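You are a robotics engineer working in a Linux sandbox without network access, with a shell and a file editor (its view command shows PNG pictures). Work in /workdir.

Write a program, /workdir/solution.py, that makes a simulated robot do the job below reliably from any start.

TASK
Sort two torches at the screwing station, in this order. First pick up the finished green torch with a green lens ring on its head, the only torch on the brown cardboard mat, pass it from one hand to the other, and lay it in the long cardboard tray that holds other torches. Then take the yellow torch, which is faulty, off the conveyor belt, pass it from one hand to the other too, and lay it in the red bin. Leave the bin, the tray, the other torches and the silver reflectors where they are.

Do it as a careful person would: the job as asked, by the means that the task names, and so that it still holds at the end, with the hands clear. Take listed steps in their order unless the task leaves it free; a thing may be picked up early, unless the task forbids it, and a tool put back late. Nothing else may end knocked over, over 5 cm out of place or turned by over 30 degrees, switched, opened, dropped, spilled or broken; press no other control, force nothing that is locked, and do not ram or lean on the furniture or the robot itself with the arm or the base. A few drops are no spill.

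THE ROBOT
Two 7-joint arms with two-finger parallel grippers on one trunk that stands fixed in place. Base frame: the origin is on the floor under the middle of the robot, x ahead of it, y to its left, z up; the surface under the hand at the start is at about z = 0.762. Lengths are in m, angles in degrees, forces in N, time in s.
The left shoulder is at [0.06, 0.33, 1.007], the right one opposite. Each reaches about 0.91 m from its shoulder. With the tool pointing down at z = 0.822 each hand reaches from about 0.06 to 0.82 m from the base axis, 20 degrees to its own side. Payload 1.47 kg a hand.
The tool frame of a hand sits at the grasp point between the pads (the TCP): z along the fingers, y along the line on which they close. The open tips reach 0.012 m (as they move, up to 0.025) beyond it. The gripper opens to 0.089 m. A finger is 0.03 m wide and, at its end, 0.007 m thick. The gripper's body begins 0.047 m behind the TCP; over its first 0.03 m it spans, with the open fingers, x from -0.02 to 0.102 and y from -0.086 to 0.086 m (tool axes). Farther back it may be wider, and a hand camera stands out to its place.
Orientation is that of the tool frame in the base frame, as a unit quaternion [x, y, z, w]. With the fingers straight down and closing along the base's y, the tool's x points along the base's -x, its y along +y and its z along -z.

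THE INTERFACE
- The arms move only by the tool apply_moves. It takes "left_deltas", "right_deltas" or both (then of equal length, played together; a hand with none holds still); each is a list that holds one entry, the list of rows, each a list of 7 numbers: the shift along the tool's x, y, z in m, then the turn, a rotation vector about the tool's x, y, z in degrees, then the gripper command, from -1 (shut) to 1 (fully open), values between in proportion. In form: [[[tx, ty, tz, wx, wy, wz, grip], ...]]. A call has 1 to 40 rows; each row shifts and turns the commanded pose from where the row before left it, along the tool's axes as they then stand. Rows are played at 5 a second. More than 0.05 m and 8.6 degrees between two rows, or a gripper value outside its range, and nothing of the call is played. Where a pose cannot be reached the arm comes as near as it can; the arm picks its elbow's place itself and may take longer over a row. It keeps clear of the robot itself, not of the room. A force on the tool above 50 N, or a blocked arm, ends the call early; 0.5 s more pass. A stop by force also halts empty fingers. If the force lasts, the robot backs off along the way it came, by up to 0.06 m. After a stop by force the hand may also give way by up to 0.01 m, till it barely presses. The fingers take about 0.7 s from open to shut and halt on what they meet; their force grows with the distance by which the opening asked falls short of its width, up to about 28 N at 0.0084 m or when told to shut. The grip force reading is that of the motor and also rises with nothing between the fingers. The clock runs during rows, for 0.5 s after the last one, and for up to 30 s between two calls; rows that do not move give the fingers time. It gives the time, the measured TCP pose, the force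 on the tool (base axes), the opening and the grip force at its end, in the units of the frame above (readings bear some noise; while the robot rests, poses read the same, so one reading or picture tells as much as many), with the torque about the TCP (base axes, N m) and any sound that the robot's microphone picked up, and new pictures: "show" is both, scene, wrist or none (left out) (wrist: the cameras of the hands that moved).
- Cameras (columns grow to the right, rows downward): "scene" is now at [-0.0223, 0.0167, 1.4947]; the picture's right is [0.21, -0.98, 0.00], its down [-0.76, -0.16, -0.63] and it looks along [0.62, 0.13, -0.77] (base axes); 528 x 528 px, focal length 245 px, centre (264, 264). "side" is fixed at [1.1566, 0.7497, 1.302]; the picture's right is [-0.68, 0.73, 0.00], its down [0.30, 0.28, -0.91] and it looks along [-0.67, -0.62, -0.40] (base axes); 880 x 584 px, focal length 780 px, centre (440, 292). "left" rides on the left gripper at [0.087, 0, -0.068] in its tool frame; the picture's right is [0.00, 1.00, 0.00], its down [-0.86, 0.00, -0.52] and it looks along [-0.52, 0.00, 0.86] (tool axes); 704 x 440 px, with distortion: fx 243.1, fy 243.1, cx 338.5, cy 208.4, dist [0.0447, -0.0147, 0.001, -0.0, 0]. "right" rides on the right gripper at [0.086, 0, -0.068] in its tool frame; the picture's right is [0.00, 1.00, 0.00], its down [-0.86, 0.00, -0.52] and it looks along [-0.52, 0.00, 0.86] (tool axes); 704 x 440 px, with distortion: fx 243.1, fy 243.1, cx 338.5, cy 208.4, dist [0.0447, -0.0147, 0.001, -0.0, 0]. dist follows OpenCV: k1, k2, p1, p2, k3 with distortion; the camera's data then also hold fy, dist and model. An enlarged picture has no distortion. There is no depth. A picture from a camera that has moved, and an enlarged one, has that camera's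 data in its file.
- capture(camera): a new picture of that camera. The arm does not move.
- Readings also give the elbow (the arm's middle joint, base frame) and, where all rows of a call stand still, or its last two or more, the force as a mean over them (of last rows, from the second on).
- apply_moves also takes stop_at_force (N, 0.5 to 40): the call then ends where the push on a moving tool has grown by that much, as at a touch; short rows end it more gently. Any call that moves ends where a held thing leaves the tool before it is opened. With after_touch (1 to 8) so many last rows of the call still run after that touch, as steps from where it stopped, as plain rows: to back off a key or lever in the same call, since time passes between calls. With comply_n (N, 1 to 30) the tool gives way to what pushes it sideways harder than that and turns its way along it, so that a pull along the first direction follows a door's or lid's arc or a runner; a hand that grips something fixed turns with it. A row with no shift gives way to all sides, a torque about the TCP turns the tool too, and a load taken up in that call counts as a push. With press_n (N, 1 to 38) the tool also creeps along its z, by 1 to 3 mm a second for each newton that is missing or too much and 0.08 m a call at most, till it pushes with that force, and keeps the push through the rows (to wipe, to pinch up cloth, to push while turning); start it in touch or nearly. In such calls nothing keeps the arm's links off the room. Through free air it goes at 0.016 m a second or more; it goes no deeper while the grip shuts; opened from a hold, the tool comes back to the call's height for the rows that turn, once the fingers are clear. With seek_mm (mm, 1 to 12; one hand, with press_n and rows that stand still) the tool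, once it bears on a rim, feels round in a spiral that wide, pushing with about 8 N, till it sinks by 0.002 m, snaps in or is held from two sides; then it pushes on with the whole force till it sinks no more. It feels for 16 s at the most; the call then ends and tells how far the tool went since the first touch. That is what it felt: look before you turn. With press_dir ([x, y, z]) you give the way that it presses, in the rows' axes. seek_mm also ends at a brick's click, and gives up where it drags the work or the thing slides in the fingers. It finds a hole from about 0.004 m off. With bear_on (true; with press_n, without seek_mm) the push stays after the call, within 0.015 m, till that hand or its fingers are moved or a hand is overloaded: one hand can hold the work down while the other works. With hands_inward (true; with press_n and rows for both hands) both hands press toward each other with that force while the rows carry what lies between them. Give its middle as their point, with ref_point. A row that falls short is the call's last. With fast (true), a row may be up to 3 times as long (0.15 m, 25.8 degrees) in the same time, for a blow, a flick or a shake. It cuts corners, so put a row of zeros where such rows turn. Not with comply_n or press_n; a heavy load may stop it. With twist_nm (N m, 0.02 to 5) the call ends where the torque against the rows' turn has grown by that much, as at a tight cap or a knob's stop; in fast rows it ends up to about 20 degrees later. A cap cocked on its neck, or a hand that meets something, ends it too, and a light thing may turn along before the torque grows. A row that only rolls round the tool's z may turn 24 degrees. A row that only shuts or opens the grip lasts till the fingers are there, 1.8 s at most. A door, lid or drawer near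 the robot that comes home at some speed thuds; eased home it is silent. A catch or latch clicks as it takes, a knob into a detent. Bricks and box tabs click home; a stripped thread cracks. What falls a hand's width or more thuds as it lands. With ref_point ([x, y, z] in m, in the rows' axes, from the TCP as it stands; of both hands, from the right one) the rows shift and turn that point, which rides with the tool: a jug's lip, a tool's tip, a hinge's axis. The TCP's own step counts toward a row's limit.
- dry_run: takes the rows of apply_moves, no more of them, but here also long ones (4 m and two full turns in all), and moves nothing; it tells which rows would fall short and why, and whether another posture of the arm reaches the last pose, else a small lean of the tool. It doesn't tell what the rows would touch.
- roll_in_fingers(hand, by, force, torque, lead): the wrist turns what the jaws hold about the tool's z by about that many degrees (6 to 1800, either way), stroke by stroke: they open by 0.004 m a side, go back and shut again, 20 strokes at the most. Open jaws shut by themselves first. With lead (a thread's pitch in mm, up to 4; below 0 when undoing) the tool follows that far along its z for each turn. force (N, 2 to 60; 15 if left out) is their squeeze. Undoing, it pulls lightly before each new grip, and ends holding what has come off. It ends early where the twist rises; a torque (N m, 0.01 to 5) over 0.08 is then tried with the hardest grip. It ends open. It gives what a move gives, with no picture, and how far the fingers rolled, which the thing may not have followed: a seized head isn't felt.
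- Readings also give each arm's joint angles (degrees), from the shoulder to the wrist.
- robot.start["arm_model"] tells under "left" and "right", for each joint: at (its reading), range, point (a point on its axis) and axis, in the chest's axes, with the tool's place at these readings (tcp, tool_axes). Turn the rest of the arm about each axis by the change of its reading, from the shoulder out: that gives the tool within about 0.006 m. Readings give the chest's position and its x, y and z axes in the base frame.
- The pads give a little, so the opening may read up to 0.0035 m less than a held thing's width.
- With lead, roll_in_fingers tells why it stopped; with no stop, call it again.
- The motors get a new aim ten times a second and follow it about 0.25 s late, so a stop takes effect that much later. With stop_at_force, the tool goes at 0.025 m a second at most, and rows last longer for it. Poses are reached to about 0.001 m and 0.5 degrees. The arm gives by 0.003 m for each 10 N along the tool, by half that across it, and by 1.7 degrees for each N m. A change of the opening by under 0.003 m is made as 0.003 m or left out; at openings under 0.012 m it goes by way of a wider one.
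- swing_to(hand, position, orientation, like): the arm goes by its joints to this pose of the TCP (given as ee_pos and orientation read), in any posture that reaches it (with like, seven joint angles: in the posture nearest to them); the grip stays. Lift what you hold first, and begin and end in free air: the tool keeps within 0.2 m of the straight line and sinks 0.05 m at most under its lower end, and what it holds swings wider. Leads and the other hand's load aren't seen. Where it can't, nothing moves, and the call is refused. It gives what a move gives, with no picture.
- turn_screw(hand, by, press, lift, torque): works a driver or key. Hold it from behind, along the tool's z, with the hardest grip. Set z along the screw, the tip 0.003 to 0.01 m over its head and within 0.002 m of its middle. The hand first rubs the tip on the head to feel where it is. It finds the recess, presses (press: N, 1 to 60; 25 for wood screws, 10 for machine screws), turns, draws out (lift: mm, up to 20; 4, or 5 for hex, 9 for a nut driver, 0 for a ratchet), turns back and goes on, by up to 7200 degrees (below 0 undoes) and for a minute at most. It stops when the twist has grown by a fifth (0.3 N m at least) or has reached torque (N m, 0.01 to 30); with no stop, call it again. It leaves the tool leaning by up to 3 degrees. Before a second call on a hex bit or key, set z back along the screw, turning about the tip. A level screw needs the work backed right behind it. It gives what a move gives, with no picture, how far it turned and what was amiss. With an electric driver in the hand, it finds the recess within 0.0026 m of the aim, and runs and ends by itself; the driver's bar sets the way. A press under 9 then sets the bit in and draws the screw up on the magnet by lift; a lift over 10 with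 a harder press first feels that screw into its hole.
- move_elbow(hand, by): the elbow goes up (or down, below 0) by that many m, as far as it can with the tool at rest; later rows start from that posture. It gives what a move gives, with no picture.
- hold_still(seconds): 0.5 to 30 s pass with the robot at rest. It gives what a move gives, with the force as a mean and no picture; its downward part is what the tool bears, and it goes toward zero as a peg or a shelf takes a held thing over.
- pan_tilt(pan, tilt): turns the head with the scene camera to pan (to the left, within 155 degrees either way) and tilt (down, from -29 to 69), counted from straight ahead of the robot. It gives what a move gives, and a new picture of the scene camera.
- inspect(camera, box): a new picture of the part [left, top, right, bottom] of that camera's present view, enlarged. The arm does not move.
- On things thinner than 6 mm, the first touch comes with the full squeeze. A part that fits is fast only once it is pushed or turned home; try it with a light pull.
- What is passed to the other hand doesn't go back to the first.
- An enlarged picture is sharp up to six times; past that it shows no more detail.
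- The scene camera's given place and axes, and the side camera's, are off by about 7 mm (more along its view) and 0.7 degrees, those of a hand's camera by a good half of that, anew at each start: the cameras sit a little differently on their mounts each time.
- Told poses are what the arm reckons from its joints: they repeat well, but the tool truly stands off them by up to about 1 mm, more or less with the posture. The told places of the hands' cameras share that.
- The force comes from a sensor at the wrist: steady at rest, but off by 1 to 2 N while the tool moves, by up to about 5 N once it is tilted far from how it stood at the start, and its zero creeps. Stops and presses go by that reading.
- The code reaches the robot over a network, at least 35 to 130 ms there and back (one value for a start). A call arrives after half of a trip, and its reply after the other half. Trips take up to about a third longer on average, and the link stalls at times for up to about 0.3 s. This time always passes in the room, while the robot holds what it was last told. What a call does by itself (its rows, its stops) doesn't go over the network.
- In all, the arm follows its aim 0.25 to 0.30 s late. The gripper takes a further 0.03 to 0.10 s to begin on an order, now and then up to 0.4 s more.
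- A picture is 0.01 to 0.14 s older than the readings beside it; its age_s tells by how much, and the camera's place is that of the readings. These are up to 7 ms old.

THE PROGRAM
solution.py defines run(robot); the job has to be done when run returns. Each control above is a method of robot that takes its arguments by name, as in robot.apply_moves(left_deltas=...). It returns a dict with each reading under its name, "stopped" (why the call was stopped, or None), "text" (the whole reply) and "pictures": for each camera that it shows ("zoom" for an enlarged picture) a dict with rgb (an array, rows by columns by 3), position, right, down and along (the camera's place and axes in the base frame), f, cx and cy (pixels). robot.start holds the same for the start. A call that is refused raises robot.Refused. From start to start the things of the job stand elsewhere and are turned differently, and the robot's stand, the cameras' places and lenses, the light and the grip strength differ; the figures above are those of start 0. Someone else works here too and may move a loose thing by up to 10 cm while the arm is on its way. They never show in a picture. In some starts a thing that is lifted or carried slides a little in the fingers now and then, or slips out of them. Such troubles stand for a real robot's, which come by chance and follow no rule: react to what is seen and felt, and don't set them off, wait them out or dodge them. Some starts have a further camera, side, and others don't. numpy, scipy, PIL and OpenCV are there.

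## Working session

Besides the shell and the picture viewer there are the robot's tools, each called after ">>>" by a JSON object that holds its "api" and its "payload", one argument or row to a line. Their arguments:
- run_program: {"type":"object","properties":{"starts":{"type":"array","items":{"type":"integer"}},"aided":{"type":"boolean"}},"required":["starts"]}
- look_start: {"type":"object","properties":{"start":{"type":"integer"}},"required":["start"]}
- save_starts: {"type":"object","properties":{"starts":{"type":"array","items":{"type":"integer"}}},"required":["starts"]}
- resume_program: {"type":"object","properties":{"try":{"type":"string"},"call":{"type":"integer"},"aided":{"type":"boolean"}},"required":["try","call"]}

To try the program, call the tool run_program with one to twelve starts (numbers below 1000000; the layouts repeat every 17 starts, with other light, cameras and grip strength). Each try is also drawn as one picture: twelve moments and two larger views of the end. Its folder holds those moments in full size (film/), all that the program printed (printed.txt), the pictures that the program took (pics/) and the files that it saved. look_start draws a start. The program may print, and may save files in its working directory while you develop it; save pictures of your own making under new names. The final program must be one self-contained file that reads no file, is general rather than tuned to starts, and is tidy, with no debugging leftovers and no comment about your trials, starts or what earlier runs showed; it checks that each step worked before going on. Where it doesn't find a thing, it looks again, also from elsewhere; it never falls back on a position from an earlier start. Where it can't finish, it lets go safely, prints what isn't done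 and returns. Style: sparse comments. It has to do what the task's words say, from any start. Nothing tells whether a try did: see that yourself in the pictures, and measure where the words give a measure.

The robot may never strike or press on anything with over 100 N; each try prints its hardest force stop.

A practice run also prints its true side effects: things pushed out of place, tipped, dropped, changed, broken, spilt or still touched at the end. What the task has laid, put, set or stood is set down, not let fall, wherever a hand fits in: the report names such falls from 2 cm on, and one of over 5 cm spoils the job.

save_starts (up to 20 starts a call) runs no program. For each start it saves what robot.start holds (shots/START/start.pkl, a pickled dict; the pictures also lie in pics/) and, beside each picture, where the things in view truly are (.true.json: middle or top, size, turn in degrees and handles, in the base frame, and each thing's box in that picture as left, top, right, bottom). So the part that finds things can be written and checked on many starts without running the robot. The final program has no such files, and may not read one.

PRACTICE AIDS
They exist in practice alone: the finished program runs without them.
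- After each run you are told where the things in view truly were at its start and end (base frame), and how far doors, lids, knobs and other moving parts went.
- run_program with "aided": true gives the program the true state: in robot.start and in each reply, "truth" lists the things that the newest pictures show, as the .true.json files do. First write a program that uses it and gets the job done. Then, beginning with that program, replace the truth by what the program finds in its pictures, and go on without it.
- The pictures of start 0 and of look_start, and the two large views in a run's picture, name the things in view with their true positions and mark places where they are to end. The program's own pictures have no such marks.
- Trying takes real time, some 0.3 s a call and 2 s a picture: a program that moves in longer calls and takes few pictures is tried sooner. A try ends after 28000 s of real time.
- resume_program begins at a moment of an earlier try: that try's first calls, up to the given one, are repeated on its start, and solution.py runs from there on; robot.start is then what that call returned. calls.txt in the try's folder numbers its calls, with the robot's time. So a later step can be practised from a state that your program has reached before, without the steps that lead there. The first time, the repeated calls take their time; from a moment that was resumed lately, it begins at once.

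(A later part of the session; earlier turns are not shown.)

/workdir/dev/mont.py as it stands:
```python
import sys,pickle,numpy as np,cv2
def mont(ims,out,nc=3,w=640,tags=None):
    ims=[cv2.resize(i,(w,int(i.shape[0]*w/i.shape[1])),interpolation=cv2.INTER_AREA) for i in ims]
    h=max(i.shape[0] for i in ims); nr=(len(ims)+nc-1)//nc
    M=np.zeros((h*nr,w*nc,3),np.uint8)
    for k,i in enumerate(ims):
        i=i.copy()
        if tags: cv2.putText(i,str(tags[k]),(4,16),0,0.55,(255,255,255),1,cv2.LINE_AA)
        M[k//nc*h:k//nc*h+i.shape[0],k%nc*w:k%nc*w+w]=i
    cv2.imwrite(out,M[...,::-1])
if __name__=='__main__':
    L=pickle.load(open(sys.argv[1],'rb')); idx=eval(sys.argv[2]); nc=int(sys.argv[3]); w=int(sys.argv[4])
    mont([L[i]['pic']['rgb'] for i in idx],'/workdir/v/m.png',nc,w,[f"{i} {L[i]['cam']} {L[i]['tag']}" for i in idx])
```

```bash
cd /workdir; ls; ls dev runs | head -80; wc -l dev/*.py; cat dev/p1_geom.py
```

```text
dev
pics
runs
shots
solution.py
start0
v
dev:
common.py
e1.py
e2.py
kin.py
lib0.py
mont.py
p1_geom.py
p2_vision.py
p3_calib.py
p4_find.py
shapefit.py
t_cal.py
t_err.py
t_find.py
t_size.py

runs:
002_start0
003_start1
003_start2
003_start3
003_start4
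003_start5
003_start6
   21 dev/common.py
   39 dev/e1.py
   77 dev/e2.py
   41 dev/kin.py
   53 dev/lib0.py
   13 dev/mont.py
  129 dev/p1_geom.py
  174 dev/p2_vision.py
   38 dev/p3_calib.py
  191 dev/p4_find.py
   45 dev/shapefit.py
   29 dev/t_cal.py
   32 dev/t_err.py
   11 dev/t_find.py
   27 dev/t_size.py
  920 total
"""Sort two torches: the green one into the tray, the yellow one into the red bin.

Each torch is picked up near its tail, offered sideways to the other hand, which
takes it by the middle from the opposite face, and lowered until it touches.
Things are found by fitting their outlines in the hand cameras' pictures.
"""
from functools import cached_property

import cv2
import numpy as np
from scipy.spatial.transform import Rotation

UP = np.array([0.0, 0.0, 1.0])
BENCH = 0.762
FLOOR = BENCH + 0.003                # inner floor of the tray and of the bin
TAIL = -0.084                        # the torch's x runs from tail to head, 0 at its middle
REST_HEIGHT = 0.023                  # of the torch's middle when it lies on a flat surface
REST_PITCH = 4.8                     # its wide head then lifts that end
MAX_OPENING = 0.089


def unit(v):
    return np.asarray(v, float) / np.linalg.norm(v)


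def turn(axis, degrees):
    return Rotation.from_rotvec(unit(axis) * np.radians(degrees)).as_matrix()


def heading(yaw):
    return np.array([np.cos(np.radians(yaw)), np.sin(np.radians(yaw)), 0.0])


def bearing(v):
    return np.degrees(np.arctan2(v[1], v[0]))


def wrap(angle, period=360.0):
    return (angle + period / 2) % period - period / 2


def frame(z, x):
    z = unit(z)
    x = unit(x - z * np.dot(x, z))
    return np.column_stack([x, np.cross(z, x), z])


class Pose:
    def __init__(self, p, R):
        self.p, self.R = np.array(p, float), np.array(R, float)

    def __mul__(self, other):
        return Pose(self(other.p), self.R @ other.R)

    def __call__(self, points):
        return np.asarray(points, float) @ self.R.T + self.p

    def inverse(self):
        return Pose(-self.R.T @ self.p, self.R.T)

    def shifted(self, by):
        return Pose(self.p + by, self.R)

    def nudged(self, step):
        """Shift and rotation vector along the pose's own axes."""
        return self * Pose(step[:3], Rotation.from_rotvec(step[3:]).as_matrix())

    def offset_to(self, other):
        rel = self.inverse() * other
        return np.r_[rel.p, Rotation.from_matrix(rel.R).as_rotvec()]

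    @property
    def yaw(self):
        return bearing(self.R[:, 0])


def level(x, y, z, yaw, pitch=0.0):
    return Pose([x, y, z], turn(UP, yaw) @ turn([0, 1, 0], -pitch))


def downward(p, yaw=0.0, lean=0.0):
    """Tool pointing down, camera toward yaw, fingertips leaning that way."""
    return Pose(p, turn(UP, yaw) @ turn([0, 1, 0], -lean) @ np.diag([1.0, -1.0, -1.0]))


def rounded(a, b, r, n=7):
    t = np.linspace(0, np.pi / 2, n)
    quarter = np.column_stack([a - r + r * np.cos(t), b - r + r * np.sin(t)])
    return np.vstack([quarter * s for s in ((1, 1), (-1, 1), (-1, -1), (1, -1))])


def loft(sections, axis):
    return np.vstack([np.insert(rounded(a, b, r), axis, at, axis=1) for at, a, b, r in sections])


def torch_shape(ringed, on_side=False):
    """Convex pieces of a torch."""
    body = [(TAIL, 0.0175, 0.0122, 0.007)]
    body += [(s, 0.0205, 0.0153, 0.009) for s in (TAIL + 0.004, -0.04, 0.0, 0.04)]
    head = [(0.036, 0.0208, 0.016, 0.011), (0.044, 0.0235, 0.022, 0.021)]
    head += [(s, r, r, r) for s, r in ((0.052, 0.026), (0.060, 0.0275), (0.084, 0.0275))]
    ring = [(s, 0.03, 0.03, 0.03) for s in (0.074, 0.0875)]
    order = [0, 2, 1] if on_side else [0, 1, 2]
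    return [loft(part, 0)[:, order] for part in ([body, head, ring] if ringed else [body, head])]


def block(x, ys, zs):
    return np.array([[i, j, k] for i in (-x, x) for j in ys for k in zs])


def finger_root(opening):
    """Tool z of the fingers' joints, which swing forward as the gripper closes."""
    return 0.055 * np.sqrt(1 - min((opening / 2 - 0.009) / 0.055, 1) ** 2) - 0.091


def gripper_shape(opening, margin=0.0):
    """Convex pieces of the fingers, their links and the palm, in the tool frame."""
    y, z, m = opening / 2, finger_root(opening), margin
    pad = np.vstack([block(0.015 + m, (y - m, y + 0.007 + m), (z + 0.061 + m,)),
                     block(0.015 + m, (y - m, y + 0.013 + m), (z + 0.020,))])
    heel = np.vstack([block(0.015 + m, (y - m, y + 0.018 + m), (z + 0.020 + m,)),
                      block(0.015 + m, (y + 0.005 - m, y + 0.033 + m), (z - 0.003,))])
    link = np.vstack([block(0.015 + m, (y + 0.005 - m, y + 0.033 + m), (z + m,)),
                      block(0.015 + m, (0.02, y + 0.042 + m), (z - 0.03,))])
    palm = np.vstack([block(0.02 + m, (-0.045, 0.045), (-0.047 + m,)),
                      block(0.034 + m, (-0.055, 0.055), (-0.055, -0.075))])
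    return [part * s for part in (pad, heel, link) for s in ([1, 1, 1], [1, -1, 1])] + [palm]
```

```bash
cd /workdir; cat dev/p2_vision.py dev/p3_calib.py
```

```text
class View:
    """An undistorted picture with its camera; `hidden` marks what cannot be judged."""

    def __init__(self, picture):
        self.K = np.array([[picture["f"], 0, picture["cx"]],
                           [0, picture.get("fy", picture["f"]), picture["cy"]], [0, 0, 1.0]])
        axes = np.column_stack([picture[k] for k in ("right", "down", "along")])
        self.camera = Pose(picture["position"], Rotation.from_matrix(axes).as_matrix())
        dist = np.array(picture.get("dist", np.zeros(5)), float)
        rgb = np.ascontiguousarray(picture["rgb"])
        self.rgb = cv2.undistort(rgb, self.K, dist).astype(np.float32)
        seen = cv2.undistort(np.full(rgb.shape[:2], 255, np.uint8), self.K, dist)
        self.hidden = (seen < 250).astype(np.float32)

    def project(self, points):
        local = self.camera.inverse()(points)
        depth = local[..., 2]
        pixels = (local / np.maximum(depth, 1e-3)[..., None]) @ self.K.T
        return pixels[..., :2], depth

    def sample(self, image, pixels, outside=0.0):
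        grid = np.clip(pixels, -1e4, 1e4).astype(np.float32)
        flat = grid.ndim == 2
        values = cv2.remap(image, grid[None] if flat else grid, None, cv2.INTER_LINEAR,
                           borderMode=cv2.BORDER_CONSTANT, borderValue=outside)
        return values[0] if flat else values

    def silhouette(self, shape, pose):
        mask = np.zeros(self.hidden.shape, np.uint8)
        for piece in shape:
            pixels, depth = self.project(pose(piece))
            if (depth > 0.01).sum() >= 3:
                hull = cv2.convexHull(np.round(pixels[depth > 0.01]).astype(np.int32))
                cv2.fillConvexPoly(mask, hull, 1)
        return mask

    def hide(self, shape, pose, grow=0):
        mask = cv2.dilate(self.silhouette(shape, pose), np.ones((2 * grow + 1,) * 2, np.uint8))
        self.hidden = np.maximum(self.hidden, mask)

    @cached_property
    def plastic(self):
        """How far each pixel has the torches' bright green or yellow."""
        r, g, b = cv2.split(self.rgb)
        return ramp((g - b) / (g + 100), 0.22, 0.42) * ramp(g / (r + 1), 0.55, 0.68)

    @cached_property
    def yellow(self):
        return self.plastic * ramp(self.rgb[..., 0] / (self.rgb[..., 1] + 1), 0.7, 0.9)

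    @cached_property
    def red(self):
        r, g, b = cv2.split(self.rgb)
        return ramp((r - g) / (r + 25), 0.28, 0.46) * ramp((b + 8) / (g + 8), 0.6, 0.8)

    @cached_property
    def card(self):
        r, g, b = cv2.split(cv2.GaussianBlur(self.rgb, (0, 0), 0.8))
        return ramp((r - g) / (r + 25), 0.02, 0.12) * (1 - self.red) * (1 - self.plastic)

    @cached_property
    def tone(self):
        return np.log(cv2.GaussianBlur(self.rgb, (0, 0), 0.8) + 15)


def ramp(x, low, high):
    return np.clip((x - low) / (high - low), 0, 1).astype(np.float32)


def outline(shape, pose, view, spacing=4.0):
    """Points of the shape on its outline in the view, and their outward normals there."""
    hulls = []
    for piece in shape:
        pixels, depth = view.project(pose(piece))
        ahead = depth > 0.015
        if ahead.sum() >= 3:
            order = cv2.convexHull(pixels[ahead].astype(np.float32), returnPoints=False).ravel()
            hulls.append((piece[ahead][order], pixels[ahead][order]))
    points, normals = [np.empty((0, 3))], [np.empty((0, 2))]
    for i, (corners, pixels) in enumerate(hulls):
        edges = np.roll(pixels, -1, axis=0) - pixels
        lengths = np.linalg.norm(edges, axis=1) + 1e-9
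        ends = np.cumsum(lengths)
        at = np.arange(0, ends[-1], max(spacing, ends[-1] / 400))
        k = np.searchsorted(ends, at)
        share = 1 - (ends[k] - at) / lengths[k]
        mine = corners[k] + (np.roll(corners, -1, axis=0) - corners)[k] * share[:, None]
        outward = edges[k][:, ::-1] * [1, -1] / lengths[k, None]
        keep = np.ones(len(mine), bool)
        spots = view.project(pose(mine))[0] + outward
        for j, (_, other) in enumerate(hulls):
            if j != i:
                sides = (np.roll(other, -1, axis=0) - other)[:, ::-1] * [1, -1]
                keep &= (spots @ sides.T - (other * sides).sum(1)).max(1) > 0
        points.append(mine[keep])
        normals.append(outward[keep])
    return np.vstack(points), np.vstack(normals)


class Solid:
    """A thing whose outline is the edge of a coloured patch."""

    def __init__(self, shape, colour):
        self.shape, self.colour = shape, colour

    def contour(self, pose, view):
        return outline(self.shape, pose, view)

    def edges(self, view, lines):
        v = view.sample(getattr(view, self.colour), lines)
        return (v[:, :-4] + v[:, 1:-3] - v[:, 3:-1] - v[:, 4:]) / 2


def match_edges(model, pose, view, reach):
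    """For each visible contour point, the offset to the best edge along its normal."""
    points, normals = model.contour(pose, view)
    pixels, depth = view.project(pose(points))
    if len(points):
        near = pixels[:, None] + normals[:, None] * np.array([-3.0, 0.0, 3.0])[:, None]
        visible = (depth > 0.015) & (view.sample(view.hidden, near, 1.0).max(1) < 0.3)
        points, normals, pixels, depth = (a[visible] for a in (points, normals, pixels, depth))
    if not len(points):
        return points, normals, np.empty(0), np.empty(0), np.empty(0)
    limit = np.clip(reach * view.K[0, 0] / depth, 2.5, 60)
    steps = np.arange(-int(limit.max()) - 3, int(limit.max()) + 4.0)
    lines = pixels[:, None] + normals[:, None] * steps[:, None]
    strength = model.edges(view, lines) * (view.sample(view.hidden, lines[:, 2:-2], 1.0) < 0.3)
    steps = steps[2:-2]
    ratio = np.abs(steps) / limit[:, None]
    best = np.argmax(strength * np.where(ratio <= 1, 1 - 0.3 * ratio, 0), axis=1)
    window = np.abs(steps - steps[best][:, None]) <= 2
    mass = np.maximum(strength, 0) ** 2 * window + 1e-9 * window
    offsets = (mass * steps).sum(1) / mass.sum(1)
    found = (strength[np.arange(len(best)), best] > 0.35) & (np.abs(offsets) <= limit)
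    return points, normals, offsets, found, limit


def track(model, pose, views, spread, reaches=(0.016, 0.016, 0.010, 0.006, 0.004, 0.003)):
    """Fit the pose to the views. `spread` is how far it may give along and about its axes.

    Returns the pose, the share of the visible contour that lies on an edge, and the count.
    """
    start = pose
    stiffness = 1 / np.r_[spread[:3], np.radians(spread[3:])]
    for reach in reaches:
        J, wanted, limits = [], [], []
        for view in views:
            points, normals, offsets, found, limit = match_edges(model, pose, view, reach)
            if not found.any():
                continue
            points, normals = points[found], normals[found]
            here = view.project(pose(points))[0]
            moved = [view.project(pose.nudged(d)(points))[0] - here for d in np.eye(6) * 1e-5]
            J.append(np.column_stack([(m * normals).sum(1) / 1e-5 for m in moved]))
            wanted.append(offsets[found])
            limits.append(limit[found])
        if not J:
            return pose, 0.0, 0
        J, wanted, limits = np.vstack(J), np.concatenate(wanted), np.concatenate(limits)
        step, pull = np.zeros(6), -start.offset_to(pose) * stiffness
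        for tolerance in (2.0, 0.7, 0.4, 0.25):
            scale = np.maximum(tolerance * limits, 0.8)
            weight = 0.35 / np.sqrt(1 + ((wanted - J @ step) / scale) ** 2)
            step = np.linalg.lstsq(np.vstack([J * weight[:, None], np.diag(stiffness)]),
                                   np.r_[wanted * weight, pull], rcond=None)[0]
        pose = pose.nudged(step)
    return (pose, *support(model, pose, views))


def support(model, pose, views, reach=0.0025):
    found = np.concatenate([match_edges(model, pose, view, reach)[3] for view in views])
    return (found.mean() if len(found) else 0.0), len(found)


class Fingers:
    """The dark ends of the fingers, given in the frame that `to_tool` leads from."""

    def __init__(self, opening, to_tool):
        y, tip = opening / 2, finger_root(opening) + 0.061
        end = np.vstack([block(0.0145, (y,), (tip - 0.001, tip - 0.038)),
                         block(0.016, (y + 0.002, y + 0.006), (tip,)),
                         block(0.016, (y + 0.002, y + 0.008), (tip - 0.038,))])
        self.shape = [to_tool.inverse()(end * side) for side in ([1, 1, 1], [1, -1, 1])]
        self.to_tool, self.limit = to_tool, tip - 0.032

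    def contour(self, pose, view):
        points, normals = outline(self.shape, pose, view, 2.0)
        keep = self.to_tool(points)[:, 2] > self.limit
        return points[keep], normals[keep]

    def edges(self, view, lines):
        v = view.sample(view.rgb, lines).max(axis=2)
        inside, outside = (v[:, :-4] + v[:, 1:-3]) / 2, (v[:, 3:-1] + v[:, 4:]) / 2
        return np.tanh((outside - inside) / 35) * (1 - ramp(v[:, :-4], 70, 100))


def mount_error(shots):
    """The hand camera's true pose relative to its told one, from (picture, tool, opening)."""
    views = [View(picture) for picture, _, _ in shots]
    _, tool, opening = shots[-1]
    fingers = Fingers(opening, tool.inverse() * views[-1].camera)
    origin = Pose(np.zeros(3), np.eye(3))
    for view in views:
        view.camera = origin
    fits = [track(fingers, origin.shifted([dx, dy, 0]), views, [0.01] * 3 + [0.05, 0.05, 0.3],
                  (0.006, 0.005, 0.003, 0.002, 0.001, 0.001))[0]
            for dx in (-0.004, 0, 0.004) for dy in (-0.004, 0, 0.004)]
    share, pose = max(((support(fingers, fit, views, 0.001)[0], fit) for fit in fits),
                      key=lambda pair: pair[0])
    return (pose.inverse() if share > 0.4 and np.linalg.norm(pose.p) < 0.016 else origin), share
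```

```bash
cd /workdir; cat dev/p4_find.py dev/common.py dev/t_find.py
```

```text
def search(view, feature, template, z, centre, radius, yaws, cell, count):
    """Best places (score, x, y, yaw) for a template in the view as seen from above at height z."""
    n = int((radius + template.size) / cell)
    steps = np.arange(-n, n + 1) * cell
    x, y = np.meshgrid(centre[0] + steps, centre[1] + steps, indexing="ij")
    pixels, depth = view.project(np.dstack([x, y, np.full_like(x, z)]))
    hidden = np.maximum(view.sample(view.hidden, pixels, 1.0), depth < 0.02)
    plan = (view.sample(feature, pixels) * (1 - hidden) + 0.4 * hidden).astype(np.float32)
    m = int(template.size / cell)
    u, v = np.meshgrid(*[np.arange(-m, m + 1) * cell] * 2, indexing="ij")
    scores = []
    for yaw in yaws:
        c, s, _ = heading(yaw)
        inside, around = template.regions(c * u + s * v, c * v - s * u)
        kernel = inside / inside.sum() - 0.7 * around / around.sum()
        scores.append(cv2.filter2D(plan, -1, kernel.astype(np.float32)))
    best, which = np.max(scores, axis=0), np.argmax(scores, axis=0)
    best[np.hypot(x - centre[0], y - centre[1]) > radius] = -1
    places = []
    for _ in range(count):
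        at = np.unravel_index(best.argmax(), best.shape)
        if best[at] < 0.3:
            break
        places.append((best[at], x[at], y[at], yaws[which[at]]))
        best[np.hypot(x - x[at], y - y[at]) < 0.03] = -1
    return places


class Box(Solid):
    """An open box standing on the bench; a torch is laid along its x."""

    def __init__(self, name, colour, half, height, corner, taper, floor):
        a, b = half
        super().__init__([loft([(0, a - taper, b - taper, corner), (height - 0.004, a, b, corner),
                                (height, a, b, corner)], 2)], colour)
        self.name, self.half, self.height, self.floor = name, np.array(half), height, floor
        self.size = np.hypot(a, b) + 0.03
        self.pose = None

    def regions(self, u, v):
        out = np.maximum(np.abs(u) - self.half[0], np.abs(v) - self.half[1])
        return out < 0, (out > 0) & (out < 0.025)

    def find(self, view, centre, radius):
        feature = np.maximum(getattr(view, self.colour), view.plastic * (self.colour == "card"))
        fits = []
        for score, x, y, yaw in search(view, feature, self, BENCH + self.height, centre, radius,
                                       np.arange(-90, 90, 4), 0.006, 4):
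            fit = self.follow(view, level(x, y, BENCH, yaw), 0.03)
            if fit and self.plausible(view, fit[0]):
                fits.append((score + fit[1], fit[0]))
        return max(fits, key=lambda pair: pair[0])[1] if fits else None

    def follow(self, view, pose, give):
        pose, share, count = track(self, pose, [view], [give, give, 2e-4, 0.02, 0.02, 400 * give])
        pose = level(*pose.p[:2], BENCH, wrap(pose.yaw, 180))
        return (pose, share) if count > 20 and share > self.least_share else None

    def holds(self, point, margin=0.0):
        if self.pose is None:
            return False
        return bool((np.abs(self.pose.inverse()(point)[:2]) < self.half + margin).all())

    def clearance(self, points):
        """Least distance of the points from the walls."""
        local = self.pose.inverse()(points)
        from_wall = np.abs((np.abs(local[:, :2]) - self.half).max(1) + 0.004) - 0.004
        return np.maximum(from_wall, local[:, 2] - self.height).min()


class Bin(Box):
    least_share = 0.6

    def __init__(self):
        super().__init__("red bin", "red", (0.108, 0.0605), 0.060, 0.012, 0.010, (0.096, 0.049))

    def plausible(self, view, pose):
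        return True

    def free_spots(self, view):
        return [0.0]


class Tray(Box):
    least_share = 0.35

    def __init__(self):
        super().__init__("tray", "card", (0.113, 0.201), 0.067, 0.001, 0.0, (0.105, 0.194))

    def content(self, view, pose, feature):
        """Positions along the tray, and how much of the feature lies across it at each."""
        along = np.arange(-0.18, 0.181, 0.004)
        v, u = np.meshgrid(along, np.arange(-0.085, 0.086, 0.005), indexing="ij")
        pixels = view.project(pose(np.dstack([u, v, np.full_like(u, 0.035)])))[0]
        seen = view.sample(view.hidden, pixels, 1.0) < 0.3
        return along, (view.sample(feature, pixels) * seen).sum(1) / np.maximum(seen.sum(1), 1)

    def plausible(self, view, pose):
        cardboard = self.content(view, pose, view.card)[1]
        torches = self.content(view, pose, view.plastic)[1]
        return (cardboard > 0.8).mean() > 0.15 and (torches > 0.3).mean() > 0.08

    def free_spots(self, view):
        """Places along the tray, the roomiest first."""
        along, filled = self.content(view, self.pose, 1 - view.card)
        taken = np.r_[along[filled > 0.2], -self.floor[1], self.floor[1]]
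        room = np.abs(along[:, None] - taken).min(1)
        spots = []
        while len(spots) < 3:
            spots.append(along[room.argmax()])
            room[np.abs(along - spots[-1]) < 0.04] = -1
        return spots


class Torch:
    size = 0.11

    def __init__(self, name, colour, ringed):
        self.name, self.colour = name, colour
        self.models = [Solid(torch_shape(ringed, on_side), "plastic") for on_side in (False, True)]
        self.pose = None

    @staticmethod
    def regions(u, v):
        out = np.maximum(np.abs(u) + TAIL, np.abs(v) - np.interp(u, (0.036, 0.056), (0.021, 0.028)))
        panel = (np.abs(v) < 0.013) & (u > -0.064) & (u < 0.028)
        return (out < 0) & ~panel, (out > 0.002) & (out < 0.016)

    def candidates(self, view, centre, radius, count, raised=False):
        """Torches of any kind in the view as (pose, share of the outline that fits)."""
        rest = BENCH + REST_HEIGHT
        starts = [(0.0, REST_PITCH)]
        spread = [0.03, 0.03, 0.003, 0.5, 1, 15]
        if raised:
            starts += [(0.035, REST_PITCH), (0.025, 25), (0.025, -20)]
            spread = [0.03, 0.03, 0.02, 0.5, 12, 15]
        found = []
        for _, x, y, yaw in search(view, view.plastic, self, rest, centre, radius,
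                                   np.arange(-180, 180, 10), 0.004, count):
            fits = []
            for up, pitch in starts:
                ray = view.camera.p - [x, y, rest]
                p = np.array([x, y, rest]) + ray * up / ray[2]
                for flip in (0, 180):
                    for model in self.models[:1 + raised]:
                        pose, share, seen = track(model, level(*p, yaw + flip, pitch), [view], spread)
                        if seen > 12 and pose.p[2] > rest - 0.015:
                            fits.append((share * self.fill(view, pose) ** 0.5
                                         - 3 * max(pose.p[2] - rest - 0.004, 0) ** 1.25, share, pose))
            if fits:
                _, share, pose = max(fits, key=lambda fit: fit[0])
                if share > 0.45 and self.fill(view, pose) > 0.55:
                    found.append((pose, share))
        found.sort(key=lambda pair: -pair[1])
        return [a for i, a in enumerate(found) if not any(alike(a[0], b[0]) for b in found[:i])]

    def fill(self, view, pose):
        """How much of the head and the tail has torch colour."""
        return min(patch(view, view.plastic, pose, (0.045, 0.075), 0.012, 0.022, 0.7) + 0.15,
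                   patch(view, view.plastic, pose, (-0.08, -0.067), 0.017, 0.012, 0.7) + 0.4, 1.0)

    def right_colour(self, view, pose):
        """A torch has its own colour on the face with the dark panel, the other one underneath."""
        yellow = patch(view, view.yellow, pose, (0.045, 0.068), 0.014, 0.024, 0.5)
        if 0.2 < yellow < 0.6:
            return True
        panel = patch(view, view.plastic, pose, (-0.035, 0.008), 0.006, 0.016, 0.0) < 0.55
        return ((yellow >= 0.6) == panel) == (self.colour == "yellow")


def patch(view, feature, pose, span, half_width, height, unseen):
    """Mean of a feature over a patch on a torch's upper face."""
    points = [[u, v, height] for u in np.linspace(*span, 6) for v in np.linspace(-1, 1, 5) * half_width]
    pixels = view.project(pose(points))[0]
    seen = view.sample(view.hidden, pixels, 1.0) < 0.3
    return view.sample(feature, pixels)[seen].mean() if seen.sum() > 5 else unseen


def alike(a, b):
    offset = a.offset_to(b)
    return abs(offset[0]) < 0.05 and abs(offset[1]) < 0.024 and abs(wrap(a.yaw - b.yaw, 180)) < 20


def on_cardboard(view, pose):
    """Share of cardboard in what lies around a torch, the bin aside."""
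    points = [[u, v, -0.02] for u in np.linspace(-0.1, 0.1, 15) for v in (-0.06, -0.045, 0.045, 0.06)]
    pixels = view.project(pose(points))[0]
    counts = (1 - view.sample(view.red, pixels)) * (1 - view.sample(view.hidden, pixels, 1.0))
    return view.sample(view.card, pixels) @ counts / max(counts.sum(), 5)


import pickle,glob,sys,time,json,os
exec(''.join(open(f'/workdir/dev/{n}.py').read() for n in ('p1_geom','p2_vision','p3_calib','p4_find')))
from mont import mont
np.set_printoptions(precision=1,suppress=True,linewidth=170)
def tool(st,h): return Pose(st[h+'_ee_pos'],Rotation.from_quat(st[h+'_orientation']).as_matrix())
def mk(pic,st,h,fix=None):
    v=View(pic)
    if fix is not None: v.camera=v.camera*fix
    if h in('left','right'): v.hide(gripper_shape(st[h+'_grip_width'],0.002),tool(st,h))
    return v
def th(T,n):
    for x in T:
        if x['name']==n and 'centre' in x: return x
    for x in T:
        if n in x['name'] and 'top' in x: return dict(x,centre=x['top'])
def draw(v,items):
    im=v.rgb.astype(np.uint8).copy(); im[v.hidden>0.3]=im[v.hidden>0.3]//2+[0,0,90]
    for model,pose in items:
        pts,nr,off,found,lim=match_edges(model,pose,v,0.0025)
        for p,f in zip(v.project(pose(pts))[0],found): cv2.circle(im,tuple(np.round(p).astype(int)),1,(255,255,255) if f else (255,0,255),-1)
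    return im
from common import *
def err(P,x): return 'None' if P is None else f"{(P.p-x['centre'])[:2]*1000}{wrap(P.yaw-x['yaw']-90,180):.0f}"
for d in sorted(glob.glob('/workdir/shots/*'),key=lambda s:int(s.split('/')[-1])):
    st=pickle.load(open(d+'/start.pkl','rb')); T=json.load(open(d+'/pics/000_scene.true.json'))['things']
    v=mk(st['pictures']['scene'],st,'scene'); t0=time.time()
    tr,b=Tray(),Bin(); G=Torch('g','green',True); Y=Torch('y','yellow',False)
    tr.pose=tr.find(v,(0.55,0.05),0.65); b.pose=b.find(v,(0.55,0.05),0.65)
    C=G.candidates(v,(0.55,0.05),0.65,30)
    g=[(p,s) for p,s in C if G.right_colour(v,p) and not tr.holds(p.p) and on_cardboard(v,p)>0.5]
    y=[(p,s) for p,s in C if Y.right_colour(v,p) and not tr.holds(p.p)]
    print(d.split('/')[-1],'T',err(tr.pose,th(T,'cardboard tray')),tr.pose and f"{support(tr,tr.pose,[v])[0]:.2f} {tr.free_spots(v)[0]:.2f}",'B',err(b.pose,th(T,'reject bin')),len(C),'G',[err(p,th(T,'green-ringed torch')) for p,s in g],'Y',[err(p,th(T,'unscrewed torch')) for p,s in y],f'{time.time()-t0:.1f}s')
```

```bash
cd /workdir; cat dev/lib0.py dev/e2.py dev/kin.py dev/mont.py
```

```text
import pickle
import numpy as np
from scipy.spatial.transform import Rotation as Rot
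np.set_printoptions(precision=4, suppress=True, linewidth=170)
UP = np.array([0, 0, 1.0])
def unit(v):
    v = np.asarray(v, float); return v / np.linalg.norm(v)
def frame(z, x):
    z = unit(z); x = np.asarray(x, float); x = unit(x - z * (x @ z))
    return np.c_[x, np.cross(z, x), z]
def down(yaw, lean=0):
    a = np.array([np.cos(np.radians(yaw)), np.sin(np.radians(yaw)), 0]); t = np.radians(lean)
    return frame(a * np.sin(t) - UP * np.cos(t), a + UP*np.tan(t))
class Bot:
    def __init__(s, robot):
        s.r = robot; s.st = robot.start; s.grip = {'left': 1.0, 'right': 1.0}; s.log = []
    def pose(s, h):
        return np.array(s.st[h + '_ee_pos']), Rot.from_quat(s.st[h + '_orientation']).as_matrix()
    def rows(s, h, way, step, turn):
        p, R = s.pose(h); out = []
        for p1, R1 in way:
            rv = Rot.from_matrix(R.T @ R1).as_rotvec()
            n = int(max(1, np.ceil(np.linalg.norm(p1 - p) / step), np.ceil(np.degrees(np.linalg.norm(rv)) / turn)))
            d = (np.asarray(p1) - p) / n
            for i in range(n):
                out.append([*(R.T @ d), *np.degrees(rv / n), s.grip[h]]); R = R @ Rot.from_rotvec(rv / n).as_matrix()
            p = np.asarray(p1)
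        return [[float(v) for v in r] for r in out]
    def go(s, step=0.04, turn=8.0, kw={}, **ways):
        rows = {h: s.rows(h, w, step, turn) for h, w in ways.items()}
        n = max(map(len, rows.values()))
        for h in rows: rows[h] += [[0.0] * 6 + [s.grip[h]]] * (n - len(rows[h]))
        for i in range(0, n, 40):
            s.st = s.r.apply_moves(**{h + '_deltas': [r[i:i + 40]] for h, r in rows.items()}, **kw)
            if s.st['stopped']: print('  STOP', s.st['stopped']); break
        for h, w in ways.items():
            p, R = s.pose(h)
            print(f"t={s.st['time']:.1f}", h, 'err', p - w[-1][0], round(np.degrees(Rot.from_matrix(R.T @ w[-1][1]).magnitude()), 2), s.st[h + '_joint angles'], 'F', s.st[h + '_contact_force'], s.st[h + '_wrist_torque'], 'w', s.st[h + '_grip_width'], s.st[h + '_gripper_force'])
    def open(s, h, w):
        s.grip[h] = float(np.clip(2 * w / 0.089 - 1, -1, 1))
        s.st = s.r.apply_moves(**{h + '_deltas': [[[0.0] * 6 + [s.grip[h]]]]})
        print(f"t={s.st['time']:.1f}", h, 'grip', w, '->', s.st[h + '_grip_width'], s.st[h + '_gripper_force'], s.st['left_contact_force'], s.st['right_contact_force'], s.st['stopped'])
    def snap(s, cam, tag=''):
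        r = s.r.capture(camera=cam)
        s.log.append(dict(tag=tag, cam=cam, pic=r['pictures'][cam], truth=r.get('truth'), st={k: v for k, v in s.st.items() if k not in ('pictures', 'truth')}))
        return r
    def save(s):
        pickle.dump(s.log, open('log.pkl', 'wb'))
def thing(r, name):
    t = r['truth']
    if isinstance(t, dict): t = t.get('things', t)
    for x in t:
        if x['name'] == name and 'centre' in x: return x
def tr(r, name):
    x = thing(r, name)
    return None if x is None else (x['centre'], x['yaw'], x['tilt'])
def run(robot):
    b = Bot(robot)
    known = {}
    def see(cam, tag):
        r = b.snap(cam, tag)
        for n in ('green-ringed torch', 'unscrewed torch', 'reject bin', 'cardboard tray'):
            x = thing(r, n)
            if x:
                if n in known and np.linalg.norm(np.subtract(x['centre'], known[n]['centre'])) > 0.002: print('   TRUTH', tag, n, known[n]['centre'], known[n]['yaw'], '->', x['centre'], x['yaw'], x['tilt'])
                known[n] = x
        for x in r['truth']:
            if x['name'] == 'cardboard tray' and 'top' in x: known['traytop'] = x
            if x['name'] == 'screwed torch': known['other'] = x
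        return r
    for n in ('green-ringed torch', 'unscrewed torch', 'reject bin', 'cardboard tray'):
        if thing(robot.start, n): known[n] = thing(robot.start, n)
    def rel(h, name):
        p, R = b.pose(h); print('   INHAND', h, R.T @ (np.array(known[name]['centre']) - p), b.st[h + '_grip_width'])
    def job(name, giver, taker, lean, goal):
        for it in range(3):
            c = np.array(known[name]['centre']); yaw = known[name]['yaw'] + 90
            a = np.array([np.cos(np.radians(yaw)), np.sin(np.radians(yaw)), 0])
            gp = c - 0.045 * a; gp[2] = 0.792; R = down(yaw, lean)
            b.grip[giver] = 0.35
            if it == 0:
                b.go(**{giver: [(c - 0.02*a + [0, 0, 0.16], down(yaw, 35))]}); see(giver, 'look1')
            b.go(**{giver: [(gp + [0, 0, 0.06], R)]}); see(giver, 'look2')
            if np.linalg.norm(c - known[name]['centre']) < 0.003: break
        b.go(**{giver: [(gp, R)]}, step=0.015); see(giver, 'atgrip')
        b.open(giver, 0); see(giver, 'gripped'); rel(giver, name)
        b.go(**{giver: [(gp + [0, 0, 0.13], R)]}, step=0.025); see(giver, 'lifted'); rel(giver, name)
        sg = 1 if giver == 'right' else -1
        H = np.array([0.42, -0.02, 0.97])
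        t = np.radians(lean)
        Rg = frame([np.sin(t), sg * np.cos(t), 0], [1, 0, 0]); Rt = frame([0, -sg, 0], [1, 0, 0])
        b.grip[taker] = 0.6
        b.go(**{giver: [(H, Rg)], taker: [(H + [0.055, sg * 0.13, 0], Rt)]})
        see(giver, 'held'); see(taker, 'sees'); rel(giver, name)
        if b.st[giver + '_grip_width'] < 0.02: print('LOST'); see('scene', 'lost'); return False
        c = np.array(known[name]['centre'])
        tp = np.array([c[0] + 0.01, c[1] + sg * 0.012, H[2]])
        b.go(**{taker: [(tp + [0, sg * 0.05, 0], Rt)]}); see(taker, 'sees2')
        b.go(**{taker: [(tp, Rt)]}, step=0.012)
        b.open(taker, 0); see(taker, 'both'); see('side', 'both') if 'side' in robot.start['pictures'] else 0
        b.open(giver, 0.07)
        b.go(**{giver: [(H - Rg[:, 2] * 0.12, Rg)]}, step=0.025); see(taker, 'got'); rel(taker, name)
        for it in range(3):
            if goal == 'reject bin':
                x = known[goal]; q = np.array(x['centre']); yaw = (x['yaw'] + 180) % 180 - 90
            else:
                x = known['traytop']; q = np.array(x['top']); yaw = (x['yaw'] + 180) % 180 - 90
                w = np.array([-np.sin(np.radians(yaw)), np.cos(np.radians(yaw)), 0])
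                q = q - 0.085 * w * np.sign((known['other']['centre'] - q) @ w)
            a = np.array([np.cos(np.radians(yaw)), np.sin(np.radians(yaw)), 0])
            q = q + 0.01 * a; q[2] = 0.90; R = down(yaw, 4)
            ways = {taker: [(q + [0, 0, 0.04], R), (q, R)]}
            if it == 0: ways[giver] = [(np.array([0.42, -sg * 0.27, 1.03]), down(0, 20))]
            b.go(**ways); see(taker, 'over'); rel(taker, name)
            if goal == 'reject bin' and known[goal]['centre'] == x['centre'] or goal != 'reject bin' and known['traytop']['top'] == x['top']: break
        if b.st[taker + '_grip_width'] < 0.02: print('LOST'); see('scene', 'lost'); return False
        q[2] = 0.85; b.go(**{taker: [(q, R)]}, step=0.02); see(taker, 'over2'); rel(taker, name)
        q[2] = 0.785; b.go(**{taker: [(q, R)]}, step=0.005, kw=dict(stop_at_force=3))
        b.open(taker, 0.054); see(taker, 'released')
        q[2] = 0.95; b.go(**{taker: [(q, R)]}, step=0.025); see(taker, 'after')
        b.go(**{taker: [(np.array([0.42, sg * 0.27, 1.03]), down(0, 20))]})
        return True
    try:
        L = np.array([0.44, 0.25, 1.03]); Rr = np.array([0.44, -0.17, 1.03])
        b.go(left=[(L, down(-90)), (L, down(0, 25))], right=[(Rr, down(90)), (Rr, down(0, 25))])
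        see('left', 'survey'); see('right', 'survey')
        if job('green-ringed torch', 'right', 'left', 0, 'cardboard tray'):
            job('unscrewed torch', 'left', 'right', 30, 'reject bin')
    finally:
        b.save()
import pickle,numpy as np
from scipy.spatial.transform import Rotation as Rot
from scipy.optimize import least_squares
st=pickle.load(open('/workdir/shots/0/start.pkl','rb'))
AM=st['arm_model']; CH=np.array(st['chest position'])
def fk(h,q,pts=False):
    m=AM[h]; R=np.eye(3); t=np.zeros(3); P=[]
    for a,p,d in zip(m['axis'],m['point'],np.radians(np.array(q)-m['at'])):
        p=np.array(p); P.append(R@p+t+CH)
        r=Rot.from_rotvec(np.array(a)/np.linalg.norm(a)*d).as_matrix()
        t=t+R@(p-r@p); R=R@r
    o=(R@np.array(m['tcp'])+t+CH, R@np.array(m['tool_axes']).T)
    return o+(np.array(P),) if pts else o
def ik(h,p,R,q0,w=2e-5):
    rg=np.array(AM[h]['range']); q0=np.clip(q0,rg[:,0]+1,rg[:,1]-1)
    def f(q):
        a,b=fk(h,q); return np.r_[a-p,0.2*Rot.from_matrix(b@R.T).as_rotvec(),w*(q-q0)]
    r=least_squares(f,q0,bounds=(rg[:,0],rg[:,1]))
    return r.x,np.linalg.norm(r.fun[:6])
def frame(z,x):
    z=np.array(z,float); z/=np.linalg.norm(z); x=np.array(x,float); x=x-z*(x@z); x/=np.linalg.norm(x)
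    return np.c_[x,np.cross(z,x),z]
if __name__=='__main__':
    np.set_printoptions(precision=3,suppress=True,linewidth=150)
    for h in ('left','right'):
        q=np.array(AM[h]['at']); q[6]+=180
        for y in (0.006,0.056):
          for s in (-0.045,0.0):
            a=np.array([np.cos(np.radians(7)),np.sin(np.radians(7)),0])
            p=np.array([0.827,y,0.79])+a*s
            out=[]
            for t in range(0,55,5):
                z=a*np.sin(np.radians(t))+[0,0,-np.cos(np.radians(t))]
                qq,e=ik(h,p,frame(z,a),q); out.append(f'{t}:{e*1000:.0f}/{qq[3]:.0f}')
            print(h,y,s,out)
    for h,sg in(('left',-1),('right',1)):
        q=np.array(AM[h]['at']); q[6]+=180
        for x in (0.35,0.45,0.55):
            for t in (0,17,35):
                z=np.array([np.sin(np.radians(t)),sg*np.cos(np.radians(t)),0])
                qq,e=ik(h,np.array([x,0,0.97]),frame(z,[1,0,0]),q); print(h,x,t,qq.round(0),round(e,4),fk(h,qq,True)[2][[3,5]].ravel())
import sys,pickle,numpy as np,cv2
def mont(ims,out,nc=3,w=640,tags=None):
    ims=[cv2.resize(i,(w,int(i.shape[0]*w/i.shape[1])),interpolation=cv2.INTER_AREA) for i in ims]
    h=max(i.shape[0] for i in ims); nr=(len(ims)+nc-1)//nc
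    M=np.zeros((h*nr,w*nc,3),np.uint8)
    for k,i in enumerate(ims):
        i=i.copy()
        if tags: cv2.putText(i,str(tags[k]),(4,16),0,0.55,(255,255,255),1,cv2.LINE_AA)
        M[k//nc*h:k//nc*h+i.shape[0],k%nc*w:k%nc*w+w]=i
    cv2.imwrite(out,M[...,::-1])
if __name__=='__main__':
    L=pickle.load(open(sys.argv[1],'rb')); idx=eval(sys.argv[2]); nc=int(sys.argv[3]); w=int(sys.argv[4])
    mont([L[i]['pic']['rgb'] for i in idx],'/workdir/v/m.png',nc,w,[f"{i} {L[i]['cam']} {L[i]['tag']}" for i in idx])
```

View /workdir/start0/pics/000_scene.png

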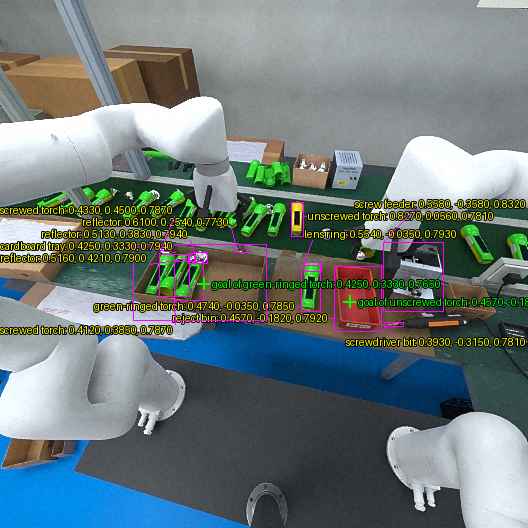

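```bash
cd /workdir; python3 dev/mont.py runs/003_start1/log.pkl "[0,1,2,3,7,8,13,17,28]" 3 600; cat shots/0/pics/000_scene.true.json | python3 -c "
import json,sys
d=json.load(sys.stdin)
for t in d['things']: print(t)
" | cut -c1-260
```

```text
{'name': 'green-ringed torch', 'centre': [0.474, -0.035, 0.785], 'size': [0.055, 0.055, 0.168], 'yaw': -90.0, 'tilt': 85, 'foot_top_z': [0.75, 0.821], 'box': [301, 265, 320, 311]}
{'name': 'cardboard tray', 'top': [0.425, 0.333, 0.765], 'size': [0.39, 0.21], 'yaw': -87.0}
{'name': 'unscrewed torch', 'centre': [0.827, 0.056, 0.781], 'size': [0.055, 0.055, 0.168], 'yaw': -83.0, 'tilt': 86, 'foot_top_z': [0.747, 0.814], 'box': [291, 202, 303, 236]}
{'name': 'red reject bin', 'top': [0.457, -0.182, 0.765], 'size': [0.098, 0.192], 'yaw': -85.0}
{'name': 'reject bin', 'centre': [0.457, -0.182, 0.792], 'size': [0.115, 0.21, 0.06], 'yaw': -85.0, 'tilt': 0, 'foot_top_z': [0.762, 0.822], 'box': [334, 266, 381, 331]}
{'name': 'screwdriver bit', 'centre': [0.393, -0.315, 0.781], 'moves': 'turns', 'axis': [-0.26, 0.97, 0.01], 'pivot': [0.382, -0.274, 0.781], 'now': -0.0, 'shut_open': [0.0, 360.0], 'box': [384, 322, 403, 326]}
{'name': 'cardboard tray', 'centre': [0.425, 0.333, 0.794], 'size': [0.405, 0.226, 0.068], 'yaw': -87.0, 'tilt': 0, 'foot_top_z': [0.76, 0.828], 'box': [133, 244, 266, 320]}
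{'name': 'fitted reflector', 'centre': [0.541, -0.035, 0.788], 'size': [0.046, 0.046, 0.026], 'yaw': -90.0, 'tilt': 73, 'foot_top_z': [0.762, 0.815]}
{'name': 'lens ring', 'centre': [0.554, -0.035, 0.793], 'size': [0.06, 0.06, 0.013], 'yaw': -90.0, 'tilt': 85, 'foot_top_z': [0.761, 0.824], 'box': [304, 262, 321, 271]}
{'name': 'reflector', 'centre': [0.513, 0.383, 0.794], 'size': [0.046, 0.046, 0.026], 'yaw': 23.0, 'tilt': 18, 'foot_top_z': [0.772, 0.815], 'box': [194, 252, 207, 263]}
{'name': 'screwed torch', 'centre': [0.412, 0.385, 0.787], 'size': [0.055, 0.055, 0.168], 'yaw': 93.0, 'tilt': 86, 'foot_top_z': [0.753, 0.82], 'box': [174, 261, 203, 300]}
{'name': 'screw feeder', 'centre': [0.558, -0.358, 0.832], 'size': [0.124, 0.178, 0.14], 'yaw': -94.0, 'tilt': 0, 'foot_top_z': [0.762, 0.902], 'box': [383, 242, 443, 311]}
{'name': 'reflector', 'centre': [0.61, 0.254, 0.773], 'size': [0.046, 0.046, 0.026], 'yaw': 50.0, 'tilt': 60, 'foot_top_z': [0.74, 0.806], 'box': [235, 244, 247, 252]}
{'name': 'reflector', 'centre': [0.516, 0.421, 0.79], 'size': [0.046, 0.046, 0.026], 'yaw': -48.0, 'tilt': 118, 'foot_top_z': [0.756, 0.823], 'box': [188, 253, 195, 263]}
{'name': 'feeder power switch', 'centre': [0.621, -0.407, 0.904], 'moves': 'turns', 'axis': [1.0, -0.06, 0.0], 'pivot': [0.621, -0.407, 0.904], 'now': 12.0, 'shut_open': [-12.0, 12.0]}
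{'name': 'screwed torch', 'centre': [0.433, 0.45, 0.787], 'size': [0.055, 0.055, 0.168], 'yaw': 93.0, 'tilt': 86, 'foot_top_z': [0.753, 0.82], 'box': [159, 254, 189, 296]}
```

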